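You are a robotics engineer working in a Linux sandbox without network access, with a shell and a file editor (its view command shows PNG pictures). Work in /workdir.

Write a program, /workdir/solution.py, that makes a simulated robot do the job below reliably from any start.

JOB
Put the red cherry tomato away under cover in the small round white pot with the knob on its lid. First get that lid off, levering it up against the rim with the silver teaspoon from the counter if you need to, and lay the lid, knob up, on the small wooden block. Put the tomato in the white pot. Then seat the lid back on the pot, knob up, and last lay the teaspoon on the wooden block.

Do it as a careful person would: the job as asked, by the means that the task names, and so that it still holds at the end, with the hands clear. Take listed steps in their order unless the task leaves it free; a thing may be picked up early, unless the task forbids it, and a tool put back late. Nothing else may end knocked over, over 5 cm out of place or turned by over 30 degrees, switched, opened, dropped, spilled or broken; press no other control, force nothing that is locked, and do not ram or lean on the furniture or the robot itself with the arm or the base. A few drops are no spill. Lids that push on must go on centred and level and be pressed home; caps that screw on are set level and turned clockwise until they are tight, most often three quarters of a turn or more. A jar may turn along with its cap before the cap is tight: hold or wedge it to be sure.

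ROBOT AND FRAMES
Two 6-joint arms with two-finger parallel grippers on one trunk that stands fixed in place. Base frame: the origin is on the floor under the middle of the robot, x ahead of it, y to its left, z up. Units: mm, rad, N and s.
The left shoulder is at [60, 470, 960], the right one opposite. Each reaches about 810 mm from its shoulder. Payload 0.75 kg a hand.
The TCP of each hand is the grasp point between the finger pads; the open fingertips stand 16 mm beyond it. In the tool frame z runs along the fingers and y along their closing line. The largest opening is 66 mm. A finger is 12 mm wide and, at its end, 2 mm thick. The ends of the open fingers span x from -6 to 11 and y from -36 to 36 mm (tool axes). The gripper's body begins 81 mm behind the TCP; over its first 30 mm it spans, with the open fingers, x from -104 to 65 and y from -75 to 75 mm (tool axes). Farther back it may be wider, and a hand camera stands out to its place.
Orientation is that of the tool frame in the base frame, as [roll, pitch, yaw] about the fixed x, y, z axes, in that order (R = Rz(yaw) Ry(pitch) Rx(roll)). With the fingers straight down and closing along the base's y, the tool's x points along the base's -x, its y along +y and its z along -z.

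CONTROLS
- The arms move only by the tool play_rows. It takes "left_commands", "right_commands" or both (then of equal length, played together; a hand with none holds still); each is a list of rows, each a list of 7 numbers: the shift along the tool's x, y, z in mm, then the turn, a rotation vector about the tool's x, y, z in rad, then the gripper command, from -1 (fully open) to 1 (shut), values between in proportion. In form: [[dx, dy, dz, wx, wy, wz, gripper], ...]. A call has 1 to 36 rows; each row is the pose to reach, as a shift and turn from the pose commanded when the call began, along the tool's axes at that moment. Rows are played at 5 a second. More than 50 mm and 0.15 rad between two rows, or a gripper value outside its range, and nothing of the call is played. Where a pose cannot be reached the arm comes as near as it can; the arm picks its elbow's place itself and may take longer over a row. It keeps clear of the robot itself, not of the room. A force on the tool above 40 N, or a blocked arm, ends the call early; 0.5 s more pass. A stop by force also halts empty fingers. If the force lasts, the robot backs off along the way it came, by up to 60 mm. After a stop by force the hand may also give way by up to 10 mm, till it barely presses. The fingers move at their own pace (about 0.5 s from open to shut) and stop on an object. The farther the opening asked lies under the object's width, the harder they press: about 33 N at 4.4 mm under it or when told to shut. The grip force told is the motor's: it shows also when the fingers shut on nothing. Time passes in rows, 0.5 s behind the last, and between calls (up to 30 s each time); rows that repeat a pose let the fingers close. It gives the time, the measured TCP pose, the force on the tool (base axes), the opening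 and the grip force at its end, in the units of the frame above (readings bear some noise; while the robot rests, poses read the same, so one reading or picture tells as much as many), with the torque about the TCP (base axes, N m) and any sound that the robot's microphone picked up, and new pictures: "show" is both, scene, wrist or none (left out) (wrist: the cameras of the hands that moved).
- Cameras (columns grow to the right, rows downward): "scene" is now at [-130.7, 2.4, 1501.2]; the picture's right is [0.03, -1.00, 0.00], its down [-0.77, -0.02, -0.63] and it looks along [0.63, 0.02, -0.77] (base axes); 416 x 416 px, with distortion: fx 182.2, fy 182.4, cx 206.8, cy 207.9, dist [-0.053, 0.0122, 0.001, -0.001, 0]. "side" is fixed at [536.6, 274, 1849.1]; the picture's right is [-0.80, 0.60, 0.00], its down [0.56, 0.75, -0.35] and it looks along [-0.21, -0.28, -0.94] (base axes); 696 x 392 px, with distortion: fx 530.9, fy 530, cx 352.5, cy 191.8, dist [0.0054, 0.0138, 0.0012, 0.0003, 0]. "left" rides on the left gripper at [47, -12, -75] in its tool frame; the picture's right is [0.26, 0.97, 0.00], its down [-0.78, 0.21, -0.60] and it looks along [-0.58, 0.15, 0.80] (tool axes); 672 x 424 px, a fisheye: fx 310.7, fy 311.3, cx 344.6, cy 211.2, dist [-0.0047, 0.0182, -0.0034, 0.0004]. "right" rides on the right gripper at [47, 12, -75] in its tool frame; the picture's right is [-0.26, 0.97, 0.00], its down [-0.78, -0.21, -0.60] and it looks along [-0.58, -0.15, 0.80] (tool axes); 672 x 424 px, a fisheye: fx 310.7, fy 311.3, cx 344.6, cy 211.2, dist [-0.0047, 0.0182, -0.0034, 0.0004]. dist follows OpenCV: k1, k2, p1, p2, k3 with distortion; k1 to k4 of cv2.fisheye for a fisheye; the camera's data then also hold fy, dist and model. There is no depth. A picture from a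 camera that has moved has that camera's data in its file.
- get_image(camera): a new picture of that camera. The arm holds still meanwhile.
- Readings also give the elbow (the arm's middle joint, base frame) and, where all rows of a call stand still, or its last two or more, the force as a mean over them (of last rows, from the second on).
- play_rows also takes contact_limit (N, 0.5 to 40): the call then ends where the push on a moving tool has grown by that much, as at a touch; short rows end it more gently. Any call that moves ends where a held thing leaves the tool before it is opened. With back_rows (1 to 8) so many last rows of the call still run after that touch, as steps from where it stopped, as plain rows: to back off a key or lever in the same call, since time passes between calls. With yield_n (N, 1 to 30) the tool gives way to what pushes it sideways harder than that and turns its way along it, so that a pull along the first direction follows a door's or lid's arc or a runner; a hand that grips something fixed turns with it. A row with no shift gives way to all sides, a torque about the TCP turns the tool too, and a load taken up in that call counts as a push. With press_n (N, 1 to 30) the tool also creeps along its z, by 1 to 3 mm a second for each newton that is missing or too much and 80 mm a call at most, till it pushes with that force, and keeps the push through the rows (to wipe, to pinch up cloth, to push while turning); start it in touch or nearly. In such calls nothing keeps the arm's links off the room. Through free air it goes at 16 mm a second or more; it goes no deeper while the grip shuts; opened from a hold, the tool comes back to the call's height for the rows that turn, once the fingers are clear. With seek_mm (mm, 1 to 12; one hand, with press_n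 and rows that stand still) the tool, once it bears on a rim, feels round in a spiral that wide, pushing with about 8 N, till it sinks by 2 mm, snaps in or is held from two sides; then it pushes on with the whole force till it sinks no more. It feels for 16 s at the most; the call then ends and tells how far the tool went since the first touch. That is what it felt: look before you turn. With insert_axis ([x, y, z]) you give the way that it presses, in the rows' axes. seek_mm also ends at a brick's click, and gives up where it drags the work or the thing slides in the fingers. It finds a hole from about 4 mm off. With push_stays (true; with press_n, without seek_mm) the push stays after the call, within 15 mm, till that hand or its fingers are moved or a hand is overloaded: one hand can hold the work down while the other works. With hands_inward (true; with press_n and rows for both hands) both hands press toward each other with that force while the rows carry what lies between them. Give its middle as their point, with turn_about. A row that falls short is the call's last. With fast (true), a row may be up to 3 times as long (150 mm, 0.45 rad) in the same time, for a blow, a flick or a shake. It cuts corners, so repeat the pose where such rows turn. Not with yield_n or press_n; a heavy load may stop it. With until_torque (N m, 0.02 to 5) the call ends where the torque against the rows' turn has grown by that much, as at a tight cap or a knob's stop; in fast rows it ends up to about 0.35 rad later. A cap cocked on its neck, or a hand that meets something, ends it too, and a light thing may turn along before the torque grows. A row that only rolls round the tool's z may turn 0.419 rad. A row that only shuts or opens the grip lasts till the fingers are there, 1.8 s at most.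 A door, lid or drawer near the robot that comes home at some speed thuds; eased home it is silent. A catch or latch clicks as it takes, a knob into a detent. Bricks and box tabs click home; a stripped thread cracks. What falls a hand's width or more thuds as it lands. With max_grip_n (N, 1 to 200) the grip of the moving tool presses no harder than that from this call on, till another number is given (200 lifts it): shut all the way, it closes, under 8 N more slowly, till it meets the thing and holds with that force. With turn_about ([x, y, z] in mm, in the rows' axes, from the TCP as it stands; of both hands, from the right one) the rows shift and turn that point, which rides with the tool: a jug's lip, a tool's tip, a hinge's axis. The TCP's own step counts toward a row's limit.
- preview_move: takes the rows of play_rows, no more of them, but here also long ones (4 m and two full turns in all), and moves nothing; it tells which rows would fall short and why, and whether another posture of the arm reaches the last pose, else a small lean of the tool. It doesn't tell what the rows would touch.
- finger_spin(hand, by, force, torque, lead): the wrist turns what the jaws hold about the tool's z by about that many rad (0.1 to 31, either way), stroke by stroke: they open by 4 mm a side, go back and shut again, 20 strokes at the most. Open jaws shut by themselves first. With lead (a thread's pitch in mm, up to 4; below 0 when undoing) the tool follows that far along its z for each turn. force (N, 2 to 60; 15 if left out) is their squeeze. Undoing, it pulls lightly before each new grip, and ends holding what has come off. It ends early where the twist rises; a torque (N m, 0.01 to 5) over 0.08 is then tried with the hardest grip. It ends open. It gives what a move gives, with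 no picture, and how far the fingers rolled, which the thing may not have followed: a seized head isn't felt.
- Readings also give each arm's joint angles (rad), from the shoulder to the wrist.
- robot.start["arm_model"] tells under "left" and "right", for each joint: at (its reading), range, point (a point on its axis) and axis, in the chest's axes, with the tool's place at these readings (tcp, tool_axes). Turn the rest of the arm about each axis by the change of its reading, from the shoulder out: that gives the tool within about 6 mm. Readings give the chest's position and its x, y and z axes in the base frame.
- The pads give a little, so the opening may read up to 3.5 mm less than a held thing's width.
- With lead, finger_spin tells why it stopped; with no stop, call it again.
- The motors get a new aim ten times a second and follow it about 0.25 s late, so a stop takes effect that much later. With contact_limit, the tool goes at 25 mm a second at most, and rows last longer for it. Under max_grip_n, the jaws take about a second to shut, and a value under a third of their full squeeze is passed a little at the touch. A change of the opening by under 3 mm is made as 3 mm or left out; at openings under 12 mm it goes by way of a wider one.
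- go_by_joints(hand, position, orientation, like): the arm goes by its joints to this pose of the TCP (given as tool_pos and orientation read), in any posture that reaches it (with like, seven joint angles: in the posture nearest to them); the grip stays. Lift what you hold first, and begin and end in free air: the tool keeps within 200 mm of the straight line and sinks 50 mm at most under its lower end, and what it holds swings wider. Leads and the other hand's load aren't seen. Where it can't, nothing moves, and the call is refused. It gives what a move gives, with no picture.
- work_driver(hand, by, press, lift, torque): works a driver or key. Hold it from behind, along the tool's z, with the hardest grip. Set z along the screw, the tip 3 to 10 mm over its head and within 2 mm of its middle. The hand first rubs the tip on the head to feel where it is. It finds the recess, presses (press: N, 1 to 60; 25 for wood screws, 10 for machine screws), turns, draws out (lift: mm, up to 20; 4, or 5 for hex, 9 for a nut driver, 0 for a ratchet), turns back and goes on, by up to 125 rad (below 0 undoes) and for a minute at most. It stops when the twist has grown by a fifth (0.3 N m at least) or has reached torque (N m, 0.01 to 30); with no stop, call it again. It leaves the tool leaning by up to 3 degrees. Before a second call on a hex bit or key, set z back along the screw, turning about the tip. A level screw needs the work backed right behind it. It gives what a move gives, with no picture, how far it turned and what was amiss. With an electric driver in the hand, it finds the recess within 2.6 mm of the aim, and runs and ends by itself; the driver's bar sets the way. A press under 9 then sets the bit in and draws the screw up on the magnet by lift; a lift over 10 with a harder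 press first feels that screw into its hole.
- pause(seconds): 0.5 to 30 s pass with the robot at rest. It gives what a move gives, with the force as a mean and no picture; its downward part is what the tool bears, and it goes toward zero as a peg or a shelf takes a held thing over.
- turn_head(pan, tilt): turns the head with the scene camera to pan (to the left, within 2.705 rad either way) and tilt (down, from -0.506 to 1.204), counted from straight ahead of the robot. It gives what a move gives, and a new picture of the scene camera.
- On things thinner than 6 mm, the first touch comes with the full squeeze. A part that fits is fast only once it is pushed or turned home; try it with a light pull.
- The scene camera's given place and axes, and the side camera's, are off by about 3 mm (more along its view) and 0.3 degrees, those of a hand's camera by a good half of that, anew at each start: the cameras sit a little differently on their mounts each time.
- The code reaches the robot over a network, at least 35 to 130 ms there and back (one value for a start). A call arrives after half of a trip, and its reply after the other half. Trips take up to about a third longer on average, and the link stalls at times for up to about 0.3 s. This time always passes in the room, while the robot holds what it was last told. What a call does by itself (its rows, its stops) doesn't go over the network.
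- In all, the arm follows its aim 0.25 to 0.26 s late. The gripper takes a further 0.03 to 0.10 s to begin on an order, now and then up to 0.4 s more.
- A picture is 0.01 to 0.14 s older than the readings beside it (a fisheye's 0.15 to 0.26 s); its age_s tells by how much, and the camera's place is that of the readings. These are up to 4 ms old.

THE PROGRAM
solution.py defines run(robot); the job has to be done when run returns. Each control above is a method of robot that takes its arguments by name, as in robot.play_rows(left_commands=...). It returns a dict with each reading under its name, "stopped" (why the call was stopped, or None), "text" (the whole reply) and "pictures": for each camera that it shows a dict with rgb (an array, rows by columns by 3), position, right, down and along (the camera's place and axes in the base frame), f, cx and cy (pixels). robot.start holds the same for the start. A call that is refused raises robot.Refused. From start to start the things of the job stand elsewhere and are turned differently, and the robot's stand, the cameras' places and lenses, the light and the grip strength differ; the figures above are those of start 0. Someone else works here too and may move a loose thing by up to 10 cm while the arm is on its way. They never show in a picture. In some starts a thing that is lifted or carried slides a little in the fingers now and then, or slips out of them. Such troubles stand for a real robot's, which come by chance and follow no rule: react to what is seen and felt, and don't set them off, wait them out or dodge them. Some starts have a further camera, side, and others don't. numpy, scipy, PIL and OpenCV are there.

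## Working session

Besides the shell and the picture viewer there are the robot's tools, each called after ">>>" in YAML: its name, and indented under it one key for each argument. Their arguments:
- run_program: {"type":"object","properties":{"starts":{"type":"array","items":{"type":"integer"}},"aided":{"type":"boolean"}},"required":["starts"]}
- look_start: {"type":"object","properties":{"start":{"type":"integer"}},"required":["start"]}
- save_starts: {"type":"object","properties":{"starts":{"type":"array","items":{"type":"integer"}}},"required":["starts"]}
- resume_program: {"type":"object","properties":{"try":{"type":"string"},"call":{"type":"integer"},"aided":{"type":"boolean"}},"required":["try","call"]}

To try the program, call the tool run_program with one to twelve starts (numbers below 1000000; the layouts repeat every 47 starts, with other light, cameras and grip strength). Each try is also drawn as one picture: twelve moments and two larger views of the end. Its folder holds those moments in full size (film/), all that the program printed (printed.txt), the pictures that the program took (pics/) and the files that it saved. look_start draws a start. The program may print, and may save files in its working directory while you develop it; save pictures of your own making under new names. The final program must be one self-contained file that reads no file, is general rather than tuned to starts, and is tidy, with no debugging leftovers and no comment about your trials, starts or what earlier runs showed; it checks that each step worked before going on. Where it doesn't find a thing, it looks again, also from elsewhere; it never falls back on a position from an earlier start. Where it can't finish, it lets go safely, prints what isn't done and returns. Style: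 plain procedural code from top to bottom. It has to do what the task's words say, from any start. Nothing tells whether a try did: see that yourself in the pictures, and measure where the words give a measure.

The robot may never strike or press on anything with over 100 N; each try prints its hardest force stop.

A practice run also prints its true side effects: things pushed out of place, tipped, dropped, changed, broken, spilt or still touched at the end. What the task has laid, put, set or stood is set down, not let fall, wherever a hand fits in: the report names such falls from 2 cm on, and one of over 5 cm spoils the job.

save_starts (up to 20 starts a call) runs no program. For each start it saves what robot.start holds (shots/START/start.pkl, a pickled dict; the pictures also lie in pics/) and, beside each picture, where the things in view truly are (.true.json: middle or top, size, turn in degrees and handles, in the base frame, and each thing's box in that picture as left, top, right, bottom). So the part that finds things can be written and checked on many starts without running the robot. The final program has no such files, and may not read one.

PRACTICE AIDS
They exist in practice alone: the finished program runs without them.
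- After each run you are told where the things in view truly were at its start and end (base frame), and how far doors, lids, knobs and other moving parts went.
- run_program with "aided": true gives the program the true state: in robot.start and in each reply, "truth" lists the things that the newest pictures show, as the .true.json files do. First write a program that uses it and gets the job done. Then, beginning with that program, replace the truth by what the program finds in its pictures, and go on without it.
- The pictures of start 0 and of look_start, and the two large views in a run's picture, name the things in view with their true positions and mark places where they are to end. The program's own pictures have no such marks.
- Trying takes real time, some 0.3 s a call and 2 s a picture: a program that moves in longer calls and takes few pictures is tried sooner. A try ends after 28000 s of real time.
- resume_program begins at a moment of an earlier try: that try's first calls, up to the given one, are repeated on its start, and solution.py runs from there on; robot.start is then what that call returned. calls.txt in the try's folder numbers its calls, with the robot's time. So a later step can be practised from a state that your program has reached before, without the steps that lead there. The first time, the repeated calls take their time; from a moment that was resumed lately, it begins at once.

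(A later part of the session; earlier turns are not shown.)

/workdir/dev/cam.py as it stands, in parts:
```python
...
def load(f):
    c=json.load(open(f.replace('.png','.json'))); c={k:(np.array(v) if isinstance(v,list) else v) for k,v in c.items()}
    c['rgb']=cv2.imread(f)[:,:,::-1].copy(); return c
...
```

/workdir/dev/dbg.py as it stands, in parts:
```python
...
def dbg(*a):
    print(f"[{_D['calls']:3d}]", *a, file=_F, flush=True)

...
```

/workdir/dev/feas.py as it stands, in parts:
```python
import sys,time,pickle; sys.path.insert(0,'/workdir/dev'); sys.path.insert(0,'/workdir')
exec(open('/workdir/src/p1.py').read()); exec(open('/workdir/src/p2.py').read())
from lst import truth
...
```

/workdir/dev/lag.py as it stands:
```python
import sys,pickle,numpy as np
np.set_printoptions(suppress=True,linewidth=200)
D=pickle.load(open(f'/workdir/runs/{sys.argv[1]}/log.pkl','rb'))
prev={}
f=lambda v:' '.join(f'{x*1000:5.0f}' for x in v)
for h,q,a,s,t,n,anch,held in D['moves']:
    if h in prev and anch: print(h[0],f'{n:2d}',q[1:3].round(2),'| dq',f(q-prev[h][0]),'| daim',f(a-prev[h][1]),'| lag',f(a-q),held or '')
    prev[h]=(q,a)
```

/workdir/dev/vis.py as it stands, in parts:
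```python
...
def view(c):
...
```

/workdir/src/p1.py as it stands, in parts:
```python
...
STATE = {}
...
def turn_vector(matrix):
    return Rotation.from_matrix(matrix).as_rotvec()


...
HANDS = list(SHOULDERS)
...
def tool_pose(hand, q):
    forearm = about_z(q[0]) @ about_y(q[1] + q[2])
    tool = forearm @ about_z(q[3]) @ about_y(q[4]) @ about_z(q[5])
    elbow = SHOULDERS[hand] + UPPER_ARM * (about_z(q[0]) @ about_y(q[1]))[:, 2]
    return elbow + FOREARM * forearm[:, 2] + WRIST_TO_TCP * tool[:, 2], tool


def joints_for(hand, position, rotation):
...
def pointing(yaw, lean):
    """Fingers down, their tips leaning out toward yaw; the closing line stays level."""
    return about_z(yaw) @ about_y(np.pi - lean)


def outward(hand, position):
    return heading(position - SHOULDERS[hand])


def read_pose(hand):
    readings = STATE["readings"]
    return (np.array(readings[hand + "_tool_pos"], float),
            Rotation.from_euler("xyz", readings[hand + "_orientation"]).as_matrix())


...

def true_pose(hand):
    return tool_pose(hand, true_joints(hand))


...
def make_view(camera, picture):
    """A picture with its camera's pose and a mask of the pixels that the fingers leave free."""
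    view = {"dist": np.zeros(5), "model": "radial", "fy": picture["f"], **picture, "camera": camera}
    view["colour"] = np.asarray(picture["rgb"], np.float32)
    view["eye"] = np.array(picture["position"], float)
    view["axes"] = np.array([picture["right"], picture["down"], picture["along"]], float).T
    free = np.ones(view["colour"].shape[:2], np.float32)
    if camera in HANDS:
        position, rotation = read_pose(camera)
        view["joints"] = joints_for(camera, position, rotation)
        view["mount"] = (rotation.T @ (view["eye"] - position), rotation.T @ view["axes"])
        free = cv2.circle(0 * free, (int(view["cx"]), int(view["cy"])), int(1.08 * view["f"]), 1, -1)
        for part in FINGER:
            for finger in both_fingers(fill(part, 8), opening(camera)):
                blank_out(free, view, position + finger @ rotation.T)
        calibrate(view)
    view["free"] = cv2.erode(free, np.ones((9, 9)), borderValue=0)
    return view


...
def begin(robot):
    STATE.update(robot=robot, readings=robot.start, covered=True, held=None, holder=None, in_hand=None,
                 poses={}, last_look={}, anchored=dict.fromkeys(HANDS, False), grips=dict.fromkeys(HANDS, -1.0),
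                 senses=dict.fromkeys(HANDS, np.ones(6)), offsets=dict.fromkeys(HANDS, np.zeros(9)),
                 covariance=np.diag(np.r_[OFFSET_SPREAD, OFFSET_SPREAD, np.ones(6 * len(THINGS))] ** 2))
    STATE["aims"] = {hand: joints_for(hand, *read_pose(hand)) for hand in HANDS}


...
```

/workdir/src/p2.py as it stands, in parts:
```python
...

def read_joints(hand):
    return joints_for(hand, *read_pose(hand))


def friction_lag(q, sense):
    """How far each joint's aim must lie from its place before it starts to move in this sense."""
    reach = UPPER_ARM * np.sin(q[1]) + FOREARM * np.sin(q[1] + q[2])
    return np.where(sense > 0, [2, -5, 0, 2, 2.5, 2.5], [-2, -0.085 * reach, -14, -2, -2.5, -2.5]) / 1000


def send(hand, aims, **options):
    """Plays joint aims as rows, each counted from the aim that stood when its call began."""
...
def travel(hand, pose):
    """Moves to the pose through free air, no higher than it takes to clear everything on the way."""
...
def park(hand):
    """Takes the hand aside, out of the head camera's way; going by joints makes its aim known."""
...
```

```bash
cd /workdir; ls runs runs/006_start0; python3 dev/lag.py 006_start0; python3 dev/sheet.py 006_start0 pics/a.png 4 0.65 5 6 7 8 9 10 11 21 22 23 25 28 29 30 31 32
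```

```text
runs:
002_start0
003_start0
004_start0
004_start2
004_start3
004_start5
005_start0
006_start0

runs/006_start0:
calls.txt
dbg.txt
film
film.png
log.pkl
pics
printed.txt
solution.py
l 16 [0.43 1.08] | dq  -721   616  -352    15  -782    67 | daim  -706   628  -370    -2  -782    82 | lag    -3    -3   -16    -1    -5     4 
l  4 [0.7 0.8] | dq   -32   271  -281    48     3    18 | daim   -32   267  -279    51     8    15 | lag    -3    -7   -14     2     0     0 
l  4 [0.75 0.78] | dq   -11    42   -15    17   -25   -27 | daim   -11    40    -8    18   -39   -32 | lag    -2    -9    -6     3   -13    -5 
l  3 [0.77 0.78] | dq     0    28    -0     0   -30    -1 | daim     0    29    -4     1   -24    -2 | lag    -2    -7   -10     4    -8    -7 
l  1 [0.78 0.77] | dq    -1     4   -12     4     2    -6 | daim     0     0    -4     1    -0    -1 | lag    -2   -11    -2     1   -10    -2 
l  1 [0.78 0.78] | dq    -1    -2     9     2    -9     0 | daim    -0   -37    11    -6    -2     9 | lag    -1   -46    -1    -6    -3     6 
l  1 [0.78 0.78] | dq     1    -0     5    -5     3     3 | daim     5    -2     0    -4    12     4 | lag     3   -48    -6    -5     7     7 
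l  1 [0.77 0.77] | dq     0    -1   -12    -1    17     0 | daim     1    -2   -14     0     4     1 | lag     3   -48    -8    -5    -7     8 
l  1 [0.77 0.78] | dq     0    -0     5     6   -10     1 | daim     0    -1    14     8    -9     1 | lag     4   -49     1    -3    -5     9 
l  5 [0.78 0.68] | dq     2    10   -94    -3    88     8 | daim    -0    49  -109     0    94     0 | lag     2   -10   -14    -0     0     1 lid
l 14 [0.19 1.57] | dq  -222  -599   892   298  -225  -609 | daim  -223  -599   905   298  -228  -606 | lag     1    -9    -1    -0    -3     3 lid
l  6 [0.22 1.57] | dq   384    36     1  -230  -113   476 | daim   384    42   -12  -228  -116   469 | lag     1    -3   -13     2    -6    -3 lid
l  3 [0.24 1.61] | dq     2    15    37     2   -50    -4 | daim     0    15    52     3   -51    -2 | lag     0    -3     2     3    -6    -1 lid
l  1 [0.24 1.61] | dq    -2     2     1     4    -1    -1 | daim    -3     1     2     1    -3     5 | lag    -1    -4     3    -0    -8     5 lid
l  1 [0.24 1.63] | dq     1     2    13    -1   -17     3 | daim     4     3    12    -4   -16     1 | lag     2    -3     2    -3    -7     2 lid
l  1 [0.24 1.63] | dq     2     4     4    -4    -8    -6 | daim     0     4     7    -0   -10    -8 | lag     1    -4     4     1    -9     0 lid
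l  1 [0.24 1.64] | dq     0    -1     5     1   -13     4 | daim    -4     3     8     6   -10     4 | lag    -4    -1     7     5    -6     0 lid
l  2 [0.24 1.65] | dq    -2    -4    11    10   -20    -8 | daim    -2     6     9     4    -8    -6 | lag    -3     9     5    -0     6     2 lid
l  7 [0.16 1.65] | dq    -5   -77     2   -13   104    14 | daim    -6  -121   -19    -5   101     4 | lag    -4   -35   -15     8     4    -7 
l 14 [-0.17  1.43] | dq   547  -334  -216   -65  1068    38 | daim   550  -320  -214   -75  1068    47 | lag    -1   -22   -14    -1     4     2 
r 16 [0.18 1.72] | dq   468   368   286   -15 -1253   -67 | daim   445   379   286     4 -1260   -82 | lag     3     0    -3    -1    -4     0 
r  3 [0.39 1.54] | dq     0   212  -181   -27   -18    39 | daim    -0   209  -192   -33   -18    47 | lag     3    -3   -14    -8    -4     8 
r  4 [0.45 1.52] | dq     3    56   -18   -18   -33    17 | daim    -0    54   -19    -8   -33     2 | lag    -0    -5   -15     3    -3    -6 
r  3 [0.49 1.5 ] | dq    -3    39   -21     9   -18   -12 | daim    -6    39   -18     9   -22   -10 | lag    -3    -5   -12     3    -7    -4 
r  5 [0.46 1.45] | dq    -2   -22   -49    10    80    -9 | daim     0   -58   -48     0    84    -0 | lag    -0   -41   -11    -7    -3     4 tomato
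r  7 [0.73 0.89] | dq    90   265  -556   224   195  -341 | daim    94   299  -562   234   199  -353 | lag     3    -7   -16     3     1    -8 tomato
r  6 [0.67 0.98] | dq   250   -59    84  -224   -60   342 | daim   251   -99   100  -233   -67   356 | lag     3   -47    -0    -5    -6     6 tomato
r  7 [0.79 0.88] | dq     6   118   -94    -2   -27    10 | daim     4   156  -108     9   -27     3 | lag     2    -9   -14     6    -6    -1 tomato
r  1 [0.79 0.88] | dq    -1     0    -8     5    -3    -1 | daim    -5   -39    -0     3    -2    -8 | lag    -3   -48    -6     4    -5    -8 tomato
r  1 [0.78 0.89] | dq    -2    -5    13    -1    -1   -14 | daim    -1    -4    14    -7     9    -4 | lag    -1   -47    -5    -2     4     2 tomato
r  1 [0.78 0.88] | dq     1    -1   -10    -2    13     3 | daim     5     0   -14    -0     2     9 | lag     3   -46    -9    -0    -7     8 tomato
r  1 [0.79 0.89] | dq     3     4     7     5   -13    14 | daim     1    42    14     4    -7     5 | lag     1    -8    -2    -1    -1    -2 tomato
r  1 [0.79 0.88] | dq    -1    -1    -3    -8     8    -3 | daim    -5   -39   -14    -4     5   -10 | lag    -3   -46   -13     4    -4    -8 tomato
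r  3 [0.83 0.84] | dq    -2    47   -41     6    -6   -10 | daim    -1    87   -46     4    -7    -5 | lag    -1    -6   -18     2    -5    -3 tomato
r  1 [0.83 0.83] | dq    -0    -1   -14     5     0    -2 | daim     5   -40    -4     0    -2    10 | lag     4   -45    -8    -3    -7     8 tomato
r  1 [0.83 0.84] | dq     1    -0     9    -2    -9     4 | daim     2    -0    17    -4    -2     5 | lag     4   -45     0    -4    -0    10 tomato
r  1 [0.83 0.84] | dq     3    -1     7   -14     3    17 | daim     0    -0     0    -2     9     2 | lag     1   -43    -6     8     6    -5 tomato
r  1 [0.83 0.84] | dq    -2     0    -0    14     2   -15 | daim    -6    40   -14     6     3   -12 | lag    -2    -4   -20     0     8    -3 tomato
r  1 [0.84 0.83] | dq    -1     7   -14    -0    11    -3 | daim    -0     1    -5    -4     2    -0 | lag    -2    -9   -12    -3    -2    -0 tomato
r  1 [0.86 0.8 ] | dq    -0    23   -26    -3     0     2 | daim    -0    19   -17    -1   -10     5 | lag    -2   -13    -3    -2   -12     3 tomato
r  1 [0.86 0.81] | dq    -0     2     1    -1   -10     9 | daim    -0     5    -1     5    -7     1 | lag    -1   -10    -6     4    -8    -5 tomato
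r  1 [0.87 0.8 ] | dq    -0     3    -4     1     5    -2 | daim    -0     3    -3     2    12    -6 | lag    -1   -10    -5     5    -1    -8 tomato
r  1 [0.87 0.8 ] | dq     1     7    -6     1     2    -5 | daim     4    11   -11     1    -4    -5 | lag     2    -7    -9     5    -7    -8 tomato
r  1 [0.89 0.78] | dq    -1    12   -15     7    -4    -9 | daim     0    13   -15    -0    -4    -0 | lag     2    -5   -10    -2    -7     1 tomato
r  1 [0.89 0.78] | dq    -0     5    -5    -0    -7     2 | daim     1    11   -11    -7     0    10 | lag     3     1   -15    -9    -0     9 tomato
r  1 [0.9  0.76] | dq     1    10   -18    -6     9     7 | daim     1    15   -16    -6    11     5 | lag     2     6   -13    -9     2     7 tomato
r  2 [0.91 0.73] | dq    -0    14   -23    -4    11     2 | daim    -0    14   -10    -1     1    -0 | lag     3     5     1    -6    -8     5 tomato
r  7 [0.78 0.87] | dq     3  -131   138   -13     0     9 | daim    -0  -184   134     0     8    -0 | lag     0   -48    -3     7     0    -5 
r 22 [-0.18  1.43] | dq  -782  -967   561    18  1139    73 | daim  -781  -938   550     8  1140    75 | lag     1   -19   -14    -3     1    -2 
l 12 [-0.06  1.73] | dq  -516   108   293     1  -932    75 | daim  -520   133   305     4  -937    72 | lag    -5     4    -2     1    -2    -1 
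l  4 [0.17 1.61] | dq    -6   232  -113    -1  -112    -3 | daim    -3   228  -127     2  -115     0 | lag    -2     0   -16     4    -5     2 
l  4 [0.22 1.62] | dq     3    49     4     5   -51     5 | daim     7    49    18     3   -53     0 | lag     2     0    -2     2    -7    -2 
l  3 [0.25 1.62] | dq     0    37     0     2   -31   -10 | daim     0    34     0    -6   -35    -4 | lag     2    -3    -2    -5   -12     4 
l  1 [0.26 1.62] | dq    -1     1    -0    -0   -14    -3 | daim     0     0     0    -3    -6     5 | lag     3    -4    -2    -9    -3    12 
l  5 [0.24 1.56] | dq     3   -11   -56   -10    76    13 | daim     0   -48   -69    -0    80     1 | lag    -0   -41   -15     1     1    -1 lid
l 10 [0.69 0.8 ] | dq    81   444  -758  -170   337   336 | daim    85   477  -756  -179   332   346 | lag     4    -7   -13    -8    -4     9 lid
l  6 [0.79 0.68] | dq  -259   104  -125   146    -9  -284 | daim  -265    98  -115   156   -14  -294 | lag    -3   -13    -3     2    -9    -1 lid
l  3 [0.78 0.74] | dq    -4    -7    62     8   -56    -9 | daim    -2   -43    73     2   -59    -5 | lag    -1   -48     8    -4   -11     2 lid
l  1 [0.77 0.77] | dq     0   -14    30    -0   -32    -2 | daim     5    -5    23    -4   -22     5 | lag     4   -39     1    -8    -2     9 lid
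l  7 [0.69 0.81] | dq     4   -81    37    -7    48     7 | daim     2   -90    32    -0    55     0 | lag     2   -47    -4    -1     5     2 
```

View /workdir/pics/a.png

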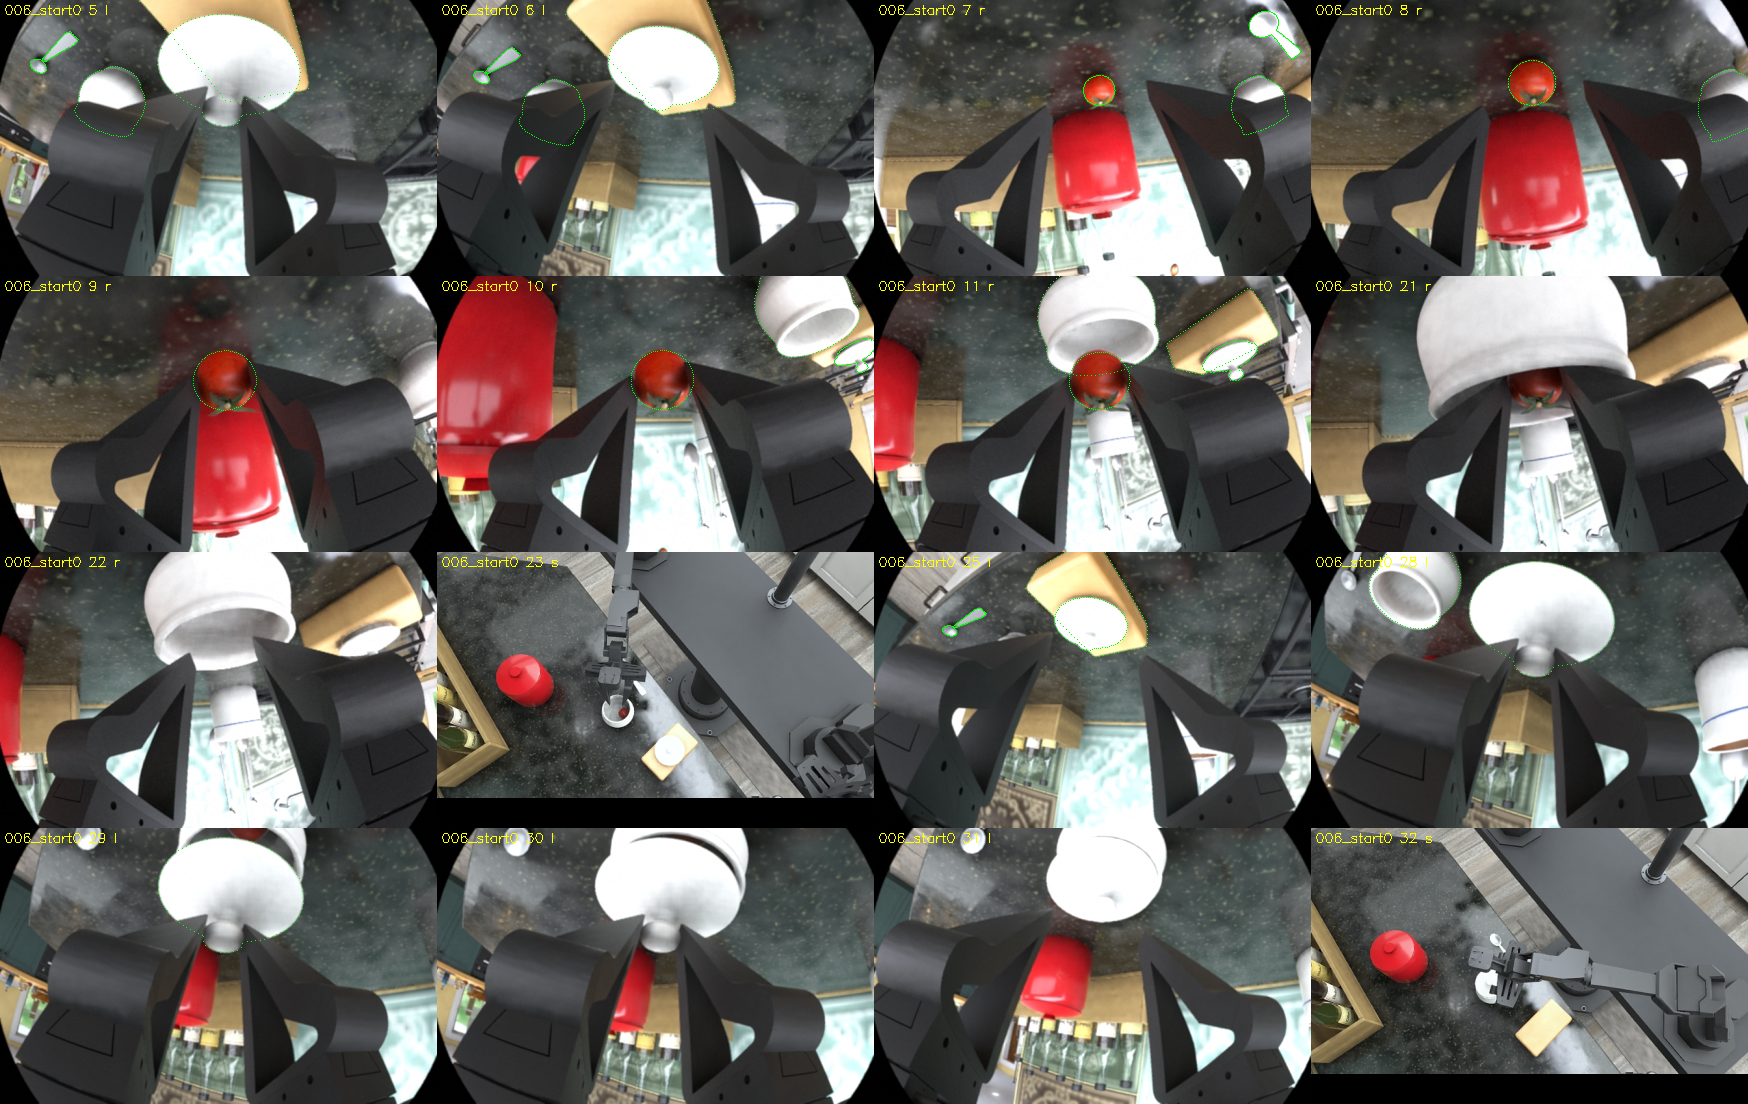

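```bash
cd /workdir; cat > dev/jn.py <<'EOF'
import sys,pickle
exec(open('/workdir/src/p1.py').read())
np.set_printoptions(suppress=True,linewidth=200)
D=pickle.load(open(f'/workdir/runs/{sys.argv[1]}/log.pkl','rb'))
for i,v in enumerate(D['views']):
    STATE['readings']=r=v['state']['readings']
    o=f'{i:2d}'
    for h in HANDS:
        j=np.array(r[h+'_joint angles']); j=np.delete(j,2)
        j=j*([-1,1,1,-1,1,-1] if h=='left' else 1)+[0,.1965,-.1965,0,0,0]
        q=joints_for(h,*read_pose(h)); p,R=tool_pose(h,j)
        o+=f" | {((q-j)*1000).round().astype(int)} {(read_pose(h)[0]-p).round(1)} {(turn_vector(read_pose(h)[1]@R.T)*1000).round().astype(int)}"
    print(o)
print(r['left_joint angles'],r['right_joint angles'],joints_for('left',*read_pose('left')),joints_for('right',*read_pose('right')))
EOF
python3 dev/jn.py 006_start0
```

```text
 0 | [ 1  0  0  0  0 -1] [ 0.1  0.1 -0.2] [0 1 2] | [ 0 -2  1 -1  0  2] [-0.4 -0.3  0.2] [ 0 -2 -2]
 1 | [ 0  0  2 -1 -1  1] [-0.3 -0.2 -0.6] [ 0  1 -1] | [2 1 2 0 0 1] [-0.1  0.3 -0.7] [0 3 0]
 2 | [ 0 -2  2  0  0  0] [-0.   0.5  0.2] [0 0 0] | [ 1 -1  0  0  0  0] [-0.2  0.1  0.4] [ 0 -1  0]
 3 | [ 0 -2  5  2 -3 -2] [-0.1  0.4 -0.3] [ 0 -1  2] | [ 0 -2  1  1 -1  0] [-0.3  0.3  0.1] [ 1 -1  0]
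 4 | [-1 -1  1  3  0 -4] [-0.1  0.1  0.5] [-1 -2  2] | [ 0 -1  1  1 -1  0] [-0.2  0.3  0. ] [ 1 -1  0]
 5 | [-1  0  1  1 -1 -1] [-0.4 -0.3 -0.6] [ 1  0 -1] | [ 0 -1  1  1 -1  0] [-0.2  0.3  0. ] [ 1 -1  0]
 6 | [ 0 -3  2  0 -2 -1] [-0.1  0.   0.7] [-3 -2  1] | [ 0 -1  1  1 -1  0] [-0.1  0.3 -0.2] [1 0 0]
 7 | [ 0 -1  0 -1 -1  1] [ 0.1 -0.1  0. ] [-1 -1 -1] | [-1  0  2  0 -2  0] [ 0.1 -0.4 -0.4] [ 0  0 -1]
 8 | [0 0 0 1 0 1] [ 0.   0.1 -0.2] [ 1  1 -1] | [ 0 -1  0  0 -2  2] [ 0.3 -0.1  0.8] [ 2 -3 -1]
 9 | [0 1 1 1 1 1] [-0.2  0.1 -0.4] [ 1  3 -1] | [-1 -1  1  3 -1 -2] [-0.  -0.   0.2] [2 0 0]
10 | [0 0 2 1 1 1] [-0.3  0.1 -0.5] [ 1  3 -1] | [ 1 -3  5  0 -5 -1] [-0.4  0.2  0.6] [ 1 -3  1]
11 | [ 0  0  2  1 -1 -1] [ 0.1  0.1 -0.5] [1 1 1] | [ 0 -1  3  1 -5  0] [ 0.   0.1 -0.3] [ 2 -1  0]
12 | [ 0  0  0  0 -1 -1] [ 0.2 -0.1  0.1] [-1 -1  0] | [-1 -2  2  1 -3  1] [ 0.3 -0.3  0.4] [ 2  0 -1]
13 | [ 0  0  0  0 -1 -1] [ 0.2 -0.1  0.1] [-1 -1  0] | [ 0  0  2  1 -2  1] [-0.   0.1 -0.2] [ 2  1 -1]
14 | [ 0  0  0  0 -1 -1] [ 0.2 -0.1  0.1] [-1 -1  0] | [ 0 -2  3 -2 -2  3] [ 0.2 -0.5  0.3] [ 1 -1 -3]
15 | [ 0  0  0  0 -1 -1] [ 0.2 -0.1  0.1] [-1 -1  0] | [-1  0  0  0  0  1] [ 0.3 -0.2 -0. ] [ 1  0 -1]
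16 | [ 0  0  0  0 -1 -1] [ 0.2 -0.1  0.1] [-1 -1  0] | [ 1 -2  1 -4 -1  4] [ 0.1 -0.2  0.7] [ 0 -2 -2]
17 | [ 0  0  0  0 -1 -1] [ 0.2 -0.1  0.1] [-1 -1  0] | [ 0 -2  3  2 -3  1] [-0.3  0.   0.2] [ 2  1 -1]
18 | [ 0  0  0  0 -1 -1] [ 0.2 -0.1  0.1] [-1 -1  0] | [ 0 -1  2  2 -3  0] [0.  0.2 0.2] [3 0 0]
19 | [ 0  0  0  0 -1 -1] [ 0.2 -0.1  0.1] [-1 -1  0] | [-1 -1  1  1  0  0] [ 0.2 -0.4  0.4] [ 0  0 -1]
20 | [ 0  0  0  0 -1 -1] [ 0.2 -0.1  0.1] [-1 -1  0] | [-1 -1  1  2 -1  0] [ 0.3 -0.4 -0.1] [ 1  1 -1]
21 | [ 0  0  0  0 -1 -1] [ 0.2 -0.1  0.1] [-1 -1  0] | [-1 -1  1  2 -1  0] [ 0.3 -0.4 -0.1] [ 1  1 -1]
22 | [ 0  0  0  0 -1 -1] [ 0.2 -0.1  0.1] [-1 -1  0] | [ 1 -1  2  0 -2  0] [-0.4  0.2 -0.2] [1 0 0]
23 | [ 0  0  0  0 -1 -1] [ 0.2 -0.1  0.1] [-1 -1  0] | [ 1 -1  2  0 -2  0] [-0.4  0.2 -0.2] [1 0 0]
24 | [ 0  0  0  0 -1 -1] [ 0.2 -0.1  0.1] [-1 -1  0] | [-2  1  0  1  0  1] [ 0.1 -0.2 -0.2] [ 1  1 -2]
25 | [ 0 -2  2 -2 -3  1] [-0.1 -0.1  0.1] [-2 -1 -1] | [ 0  0  1  1 -1  1] [ 0.   0.2 -0.2] [ 1  0 -1]
26 | [-1 -2  3  0 -3 -2] [-0.4 -0.1 -0.1] [-2 -1  1] | [0 0 2 1 0 1] [-0.3  0.2 -0.5] [ 1  2 -1]
27 | [ 1 -1  2 -2 -3  2] [0.3 0.3 0.2] [-2 -2  0] | [ 2 -2  2 -1 -2  0] [-0.2  0.2 -0.2] [-1 -2  1]
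28 | [-1  0  2  2 -1 -3] [-0.4 -0.3 -0.3] [1 0 1] | [ 1  0  1 -1 -1  0] [-0.1  0.2 -0.4] [-1  0  1]
29 | [ 0  0 -1  0  2 -1] [-0.1 -0.   0.3] [0 1 1] | [ 1  0  1 -1 -1  1] [-0.1  0.2 -0.4] [-1  0  0]
30 | [ 0 -1  1  1 -1 -2] [ 0.1  0.2 -0.1] [-1  0  2] | [ 2 -1  1 -1  0  2] [-0.3  0.3 -0.3] [-1  0  0]
31 | [ 0 -2  1 -1 -2  0] [-0.1 -0.1  0.7] [-2 -1  0] | [ 2  0  2 -1 -1  2] [-0.2  0.3 -0.4] [-1  0  0]
32 | [ 0 -2  1 -1 -2  0] [-0.1 -0.1  0.7] [-2 -1  0] | [ 2  0  2 -1 -1  2] [-0.2  0.3 -0.4] [-1  0  0]
[0.815, 0.494, 0.0, 1.002, -0.044, 1.098, -0.028] [0.08, -0.372, 0.0, 1.632, 0.002, 1.888, 0.086] [-0.81507852  0.6887348   0.80699772  0.0434162   1.09572653  0.02754538] [ 0.08181377 -0.17598879  1.43712657  0.00126428  1.88737619  0.08779794]
```

```bash
cd /workdir; cat > dev/jn2.py <<'EOF'
import sys,pickle
exec(open('/workdir/src/p1.py').read())
np.set_printoptions(suppress=True,linewidth=200)
D=pickle.load(open(f'/workdir/runs/{sys.argv[1]}/log.pkl','rb'))
for i,v in enumerate(D['views']):
    STATE['readings']=r=v['state']['readings']
    o=f"{i:2d} {r['left_joint angles']} {r['right_joint angles']}"
    h=v['camera']
    if h in HANDS:
        j=np.delete(r[h+'_joint angles'],2)*([-1,1,1,-1,1,-1] if h=='left' else np.ones(6))+[0,.1965,-.1965,0,0,0]
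        p,R=tool_pose(h,j)
        o+=f" {h[0]} {((np.array(v['pic']['position'])-p)@R).round(2)} {(np.array(v['pic']['along'])@R*1000).round(1)} lag {((v['state']['aims'][h]-j)*1000).round().astype(int)} {v['state']['senses'][h].astype(int)}"
    print(o)
d=pickle.load(open('/workdir/shots/0/start.pkl','rb')); print(d['arm_model']['left'])
EOF
python3 dev/jn2.py 006_start0
```

```text
 0 [0.082, -0.377, 0.0, 1.63, 0.0, 1.888, 0.082] [0.08, -0.375, 0.0, 1.63, 0.002, 1.885, 0.082]
 1 [0.782, 0.237, 0.0, 1.272, 0.0, 1.11, 0.002] [0.08, -0.374, 0.0, 1.63, 0.0, 1.887, 0.082] l [ 47.93 -11.96 -75.62] [-577.8  151.   802.1] lag [ -3  -3 -14  -2  -6   4] [-1  1 -1 -1 -1  1]
 2 [0.815, 0.51, 0.0, 0.991, -0.047, 1.112, -0.017] [0.08, -0.372, 0.0, 1.632, 0.0, 1.887, 0.082] l [ 48.32 -11.36 -76.26] [-578.1  152.4  801.6] lag [ -2  -9 -12   2   0   0] [-1  1 -1  1  1  1]
 3 [0.824, 0.59, 0.0, 0.874, -0.066, 1.15, 0.002] [0.08, -0.37, 0.0, 1.632, 0.0, 1.888, 0.082] l [ 48.16 -11.77 -75.84] [-577.4  152.1  802.2] lag [  2 -12  -9   1  -2  -2] [ 1  1 -1  1  1  1]
 4 [1.045, -0.01, 0.0, 1.77, -0.363, 0.923, 0.609] [0.08, -0.37, 0.0, 1.632, 0.0, 1.888, 0.082] l [ 47.65 -11.36 -76.07] [-578.9  152.2  801.2] lag [  0 -10   0   2  -3  -1] [-1  1  1  1 -1 -1]
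 5 [0.661, 0.024, 0.0, 1.77, -0.134, 0.81, 0.136] [0.08, -0.37, 0.0, 1.632, 0.0, 1.888, 0.082] l [ 48.29 -11.58 -75.46] [-577.4  151.5  802.3] lag [  0  -3 -12   4  -6  -5] [ 1  1 -1 -1 -1  1]
 6 [0.668, -0.031, 0.0, 1.843, -0.134, 0.805, 0.134] [0.08, -0.37, 0.0, 1.632, 0.0, 1.888, 0.082] l [ 47.68 -11.51 -76.41] [-579.8  152.1  800.4] lag [ -4 -38 -14   8   1  -9] [-1 -1 -1 -1  1  1]
 7 [0.08, -0.368, 0.0, 1.63, -0.002, 1.888, 0.079] [0.522, -0.016, 0.0, 1.915, 0.003, 0.632, -0.003] r [ 48.65  12.33 -74.66] [-576.2 -154.9  802.5] lag [ 3  0 -1 -1 -6  0] [ 1  1  1  1 -1 -1]
 8 [0.08, -0.368, 0.0, 1.63, 0.0, 1.888, 0.079] [0.522, 0.197, 0.0, 1.735, -0.023, 0.614, 0.035] r [ 47.4   12.62 -75.53] [-578.5 -155.2  800.7] lag [  2  -4 -14  -8  -6   9] [ 1  1 -1 -1 -1  1]
 9 [0.08, -0.368, 0.0, 1.63, 0.0, 1.888, 0.079] [0.52, 0.269, 0.0, 1.646, -0.026, 0.642, 0.035] r [ 48.15  12.6  -75.24] [-577.7 -154.7  801.5] lag [ -1 -42 -10  -4  -4   2] [-1 -1 -1  1  1 -1]
10 [0.08, -0.368, 0.0, 1.63, 0.0, 1.888, 0.079] [0.609, 0.536, 0.0, 1.086, 0.201, 0.84, -0.307] r [ 47.73  13.05 -75.46] [-577.7 -153.6  801.6] lag [  4 -10 -12   3  -4  -9] [ 1  1 -1  1  1 -1]
11 [0.08, -0.368, 0.0, 1.63, 0.0, 1.89, 0.077] [0.86, 0.475, 0.0, 1.171, -0.024, 0.78, 0.033] r [ 48.01  12.88 -75.11] [-576.4 -155.   802.3] lag [  3 -48   3  -5 -11   6] [ 1 -1  1 -1 -1  1]
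12 [0.079, -0.368, 0.0, 1.632, 0.0, 1.89, 0.077] [0.866, 0.592, 0.0, 1.077, -0.028, 0.756, 0.042]
13 [0.079, -0.368, 0.0, 1.632, 0.0, 1.89, 0.077] [0.864, 0.642, 0.0, 1.025, -0.021, 0.757, 0.033]
14 [0.079, -0.368, 0.0, 1.632, 0.0, 1.89, 0.077] [0.864, 0.667, 0.0, 0.998, -0.021, 0.757, 0.033]
15 [0.079, -0.368, 0.0, 1.632, 0.0, 1.89, 0.077] [0.864, 0.67, 0.0, 0.998, -0.023, 0.75, 0.042]
16 [0.079, -0.368, 0.0, 1.632, 0.0, 1.89, 0.077] [0.864, 0.679, 0.0, 0.991, -0.017, 0.752, 0.033]
17 [0.079, -0.368, 0.0, 1.632, 0.0, 1.89, 0.077] [0.864, 0.691, 0.0, 0.974, -0.016, 0.75, 0.028]
18 [0.079, -0.368, 0.0, 1.632, 0.0, 1.89, 0.077] [0.864, 0.695, 0.0, 0.97, -0.016, 0.744, 0.031]
19 [0.079, -0.368, 0.0, 1.632, 0.0, 1.89, 0.077] [0.866, 0.705, 0.0, 0.953, -0.021, 0.749, 0.038]
20 [0.079, -0.368, 0.0, 1.632, 0.0, 1.89, 0.077] [0.866, 0.719, 0.0, 0.929, -0.026, 0.761, 0.04]
21 [0.079, -0.368, 0.0, 1.632, 0.0, 1.89, 0.077] [0.866, 0.719, 0.0, 0.929, -0.026, 0.761, 0.04] r [ 48.15  12.48 -75.28] [-576.1 -154.9  802.6] lag [ 2  4  2 -4 -8  5] [ 1  1 -1 -1  1  1]
22 [0.079, -0.368, 0.0, 1.632, 0.0, 1.89, 0.077] [0.867, 0.588, 0.0, 1.066, -0.037, 0.763, 0.049] r [ 48.22  13.13 -75.13] [-577.2 -153.2  802.1] lag [  1 -49  -1   7  -2  -4] [ 1 -1  1 -1  1  1]
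23 [0.079, -0.368, 0.0, 1.632, 0.0, 1.89, 0.077] [0.867, 0.588, 0.0, 1.066, -0.037, 0.763, 0.049]
24 [0.079, -0.368, 0.0, 1.632, 0.0, 1.89, 0.077] [0.086, -0.379, 0.0, 1.628, -0.005, 1.89, 0.091]
25 [0.637, -0.258, 0.0, 1.92, -0.072, 0.941, 0.023] [0.082, -0.374, 0.0, 1.63, 0.0, 1.89, 0.087] l [ 48.11 -11.86 -75.55] [-578.9  150.9  801.4] lag [-5  2  0  0 -4  0] [-1  1  1 -1 -1  1]
26 [0.642, -0.026, 0.0, 1.806, -0.07, 0.829, 0.023] [0.082, -0.374, 0.0, 1.63, 0.0, 1.888, 0.087] l [ 47.91 -11.92 -75.86] [-578.2  151.8  801.6] lag [ -3  -2 -13   4  -7   0] [-1  1 -1  1 -1  1]
27 [0.639, 0.049, 0.0, 1.756, -0.068, 0.81, 0.023] [0.08, -0.372, 0.0, 1.632, 0.002, 1.888, 0.087] l [ 47.96 -11.27 -76.05] [-579.4  152.6  800.6] lag [  1 -42 -14   0  -2   1] [ 1 -1 -1 -1  1  1]
28 [0.555, 0.492, 0.0, 0.998, 0.105, 1.145, -0.318] [0.08, -0.372, 0.0, 1.632, 0.002, 1.888, 0.087] l [ 48.1  -12.03 -75.74] [-577.5  151.8  802.1] lag [  2  -8 -11  -7  -5   6] [ 1  1 -1 -1  1  1]
29 [0.815, 0.595, 0.0, 0.876, -0.042, 1.134, -0.033] [0.08, -0.372, 0.0, 1.632, 0.002, 1.888, 0.086] l [ 48.08 -11.69 -76.13] [-577.8  152.4  801.9] lag [ -3 -13  -4   2  -8  -3] [-1  1 -1  1  1 -1]
30 [0.819, 0.574, 0.0, 0.965, -0.049, 1.049, -0.023] [0.08, -0.372, 0.0, 1.632, 0.002, 1.888, 0.086] l [ 48.07 -11.87 -75.96] [-577.8  152.7  801.8] lag [  4 -39   2  -7  -3   6] [ 1 -1  1 -1 -1  1]
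31 [0.815, 0.494, 0.0, 1.002, -0.044, 1.098, -0.028] [0.08, -0.372, 0.0, 1.632, 0.002, 1.888, 0.086] l [ 47.58 -11.84 -76.39] [-579.6  152.2  800.6] lag [  2 -49  -2  -2   3   2] [ 1 -1  1 -1  1  1]
32 [0.815, 0.494, 0.0, 1.002, -0.044, 1.098, -0.028] [0.08, -0.372, 0.0, 1.632, 0.002, 1.888, 0.086]
{'at': [1.03882, 0.21817, 0.0, 0.91717, 0.00244, 2.01673, 1.0376], 'range': [[-3.05433, 3.05433], [-1.81514, 1.22173], [0.0, 0.0], [0.03491, 3.10669], [-3.05433, 3.05433], [-1.8326, 2.19911], [-3.05433, 3.05433]], 'point': [[60.0, 470.0, -48.0], [60.0, 470.0, 0.0], [60.0, 470.0, 0.0], [122.4, 363.9, 280.0], [214.4, 207.7, 364.4], [260.4, 129.5, 406.5], [259.6, 130.3, 301.8]], 'axis': [[0.0, 0.0, -1.0], [0.8618, 0.5072, 0.0], [0.0, 0.0, 0.0], [0.8618, 0.5072, 0.0], [-0.4599, 0.7814, -0.4218], [0.8624, 0.5063, -0.0022], [0.0072, -0.0079, 0.9999]], 'slides': [False, False, False, False, False, False, False], 'tcp': [259.0, 131.1, 206.8], 'tool_axes': [[-1.0, 0.0015, 0.0064], [0.0016, 1.0, 0.0079], [-0.0064, 0.0079, -0.9999]]}
```

```bash
cd /workdir; ls -l --time-style=full-iso runs/006_start0 | cut -c24-; ls -l --time-style=full-iso runs/006_start0/pics | sed -n '2p;3p;20p;40p;$p' | cut -c24-
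python3 - <<'EOF'
s=open('/workdir/src/p1.py').read()
a=s.index('def read_pose(hand):'); b=s.index('def true_pose(hand):')
s=s[:a]+'''def read_joints(hand):
    """The arm's joint readings in the terms of tool_pose."""
    angles = np.delete(STATE["readings"][hand + "_joint angles"], 2)
    return angles * ([-1, 1, 1, -1, 1, -1] if hand == "left" else np.ones(6)) + [0, 0.1965, -0.1965, 0, 0, 0]


def true_joints(hand):
    return read_joints(hand) + STATE["offsets"][hand][:6]


'''+s[b:]
s=s.replace('''        position, rotation = read_pose(camera)
        view["joints"] = joints_for(camera, position, rotation)
''','''        view["joints"] = read_joints(camera)
        position, rotation = tool_pose(camera, view["joints"])
''').replace('''{hand: joints_for(hand, *read_pose(hand)) for hand in HANDS}''','''{hand: read_joints(hand) for hand in HANDS}''')
open('/workdir/src/p1.py','w').write(s)
s=open('/workdir/src/p2.py').read()
s=s.replace('''def read_joints(hand):
    return joints_for(hand, *read_pose(hand))


''','')
open('/workdir/src/p2.py','w').write(s)
EOF
cat > dev/x2.py <<'EOF'


def run(robot):
    begin(robot)
    park("right"); park("left")
    h = "left"
    p = np.array([490., 30, 1050]); R = pointing(outward(h, p), 0.6)
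    travel(h, (p, R))
    def step(tag, d, n=1, hold=2):
        a = STATE["aims"][h]
        send(h, [a + np.array(d) / 1000 * (k + 1) / n for k in range(n)] + [a + np.array(d) / 1000] * hold)
        r = STATE["readings"]
        q2 = joints_for(h, np.array(r[h + "_tool_pos"]), Rotation.from_euler("xyz", r[h + "_orientation"]).as_matrix())
        f = lambda v: ' '.join(f'{x*1000:4.0f}' for x in v)
        dbg(tag, 'aim', f(STATE["aims"][h] - a0), '| q', f(read_joints(h) - a0), '| lag', f(STATE["aims"][h] - read_joints(h)), '| posed', f(q2 - a0), np.round(r[h + "_ft_force"]))
    a0 = STATE["aims"][h]
    for i in range(6): step('hold', [0] * 6)
    for s in [1] * 7 + [-1] * 12 + [1] * 7: step('j1j4j5', [2 * s, 0, 0, 3 * s, 3 * s, 0])
    for s in [1] * 8 + [-1] * 12 + [1] * 8: step('elbow ', [0, 0, 4 * s, 0, 0, 3 * s])
    for s in [-1] * 10 + [1] * 12: step('should', [0, 6 * s, 0, 0, 0, 0])
    for i in range(8):
        s = (-1) ** i
        step('big   ', [40 * s, -70 * s, 100 * s, 60 * s, -60 * s, 60 * s], 10)
        step('hold  ', [0] * 6)
EOF
cat src/p1.py src/p2.py src/p3.py dev/x2.py dev/dbg.py > solution.py
```

```text
t     2233 1970-01-01 00:00:00.000000000 +0000 calls.txt
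t    14581 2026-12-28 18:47:34.921798848 +0000 dbg.txt
t     4096 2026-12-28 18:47:59.057799866 +0000 film
t  1275247 1970-01-01 00:00:00.000000000 +0000 film.png
t 14218630 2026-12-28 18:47:34.933798848 +0000 log.pkl
t     4096 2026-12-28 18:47:34.907326649 +0000 pics
t        0 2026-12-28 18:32:07.794788707 +0000 printed.txt
t    44248 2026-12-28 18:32:07.456395315 +0000 solution.py
t    270 1970-01-01 00:00:00.000000000 +0000 000_left.json
t 372774 1970-01-01 00:00:00.000000000 +0000 000_left.png
t    273 1970-01-01 00:00:00.000000000 +0000 032_left.json
t    273 1970-01-01 00:00:00.000000000 +0000 088_side.json
t 398227 1970-01-01 00:00:00.000000000 +0000 133_side.png
```

>>> run_program:
  starts: [0]
  aided: true

```text
start 0: the program ran to its end; ended at 153 s after 103 calls; force stops 0; side effects: none; picture: runs/007_start0/film.png
truly, at the start (base frame, mm): sugar bowl lid middle [490.0, 29.0, 991.0], turned -90.0 degrees; spoon rest block middle [441.0, 204.0, 935.0], turned 8.0 degrees; cherry tomato middle [532.0, -206.0, 929.0], turned 57.0 degrees; sugar bowl middle [490.0, 29.0, 947.0], turned -90.0 degrees; teaspoon middle [400.0, -41.0, 918.0], turned -90.0 degrees; canister lid middle [650.0, -180.0, 1042.0], turned -90.0 degrees; salt crock middle [650.0, -180.0, 974.0], turned -90.0 degrees
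truly, at the end (base frame, mm): sugar bowl lid middle [491.0, 29.0, 991.0], turned -90.0 degrees; spoon rest block middle [441.0, 204.0, 935.0], turned 8.0 degrees; cherry tomato middle [532.0, -206.0, 929.0], turned 57.0 degrees; sugar bowl middle [490.0, 29.0, 947.0], turned -90.0 degrees; teaspoon middle [400.0, -41.0, 918.0], turned -90.0 degrees; canister lid middle [650.0, -180.0, 1042.0], turned -90.0 degrees; salt crock middle [650.0, -180.0, 974.0], turned -90.0 degrees; wide chest top drawer middle [587.0, -20.0, 766.0], slid to 0.0 (shut 0.0, open 418.0); olive oil bottle middle [845.0, -112.0, 1050.0], turned -101.0 degrees; balsamic bottle middle [844.0, -179.0, 1060.0], turned -103.0 degrees; utensil crock middle [830.0, 330.0, 980.0], turned -90.0 degrees
truly, parts that move: front right burner knob turns from 0 (shut) to 180 (open) degrees: 0 at the start, 0 to 0 on the way, 0 at the end; back right burner knob turns from 0 (shut) to 180 (open) degrees: 0 at the start, 0 to 0 on the way, 0 at the end; wide chest top drawer slides from 0 (shut) to 418 (open) mm: 0 at the start, 0 to 0 on the way, 0 at the end
```

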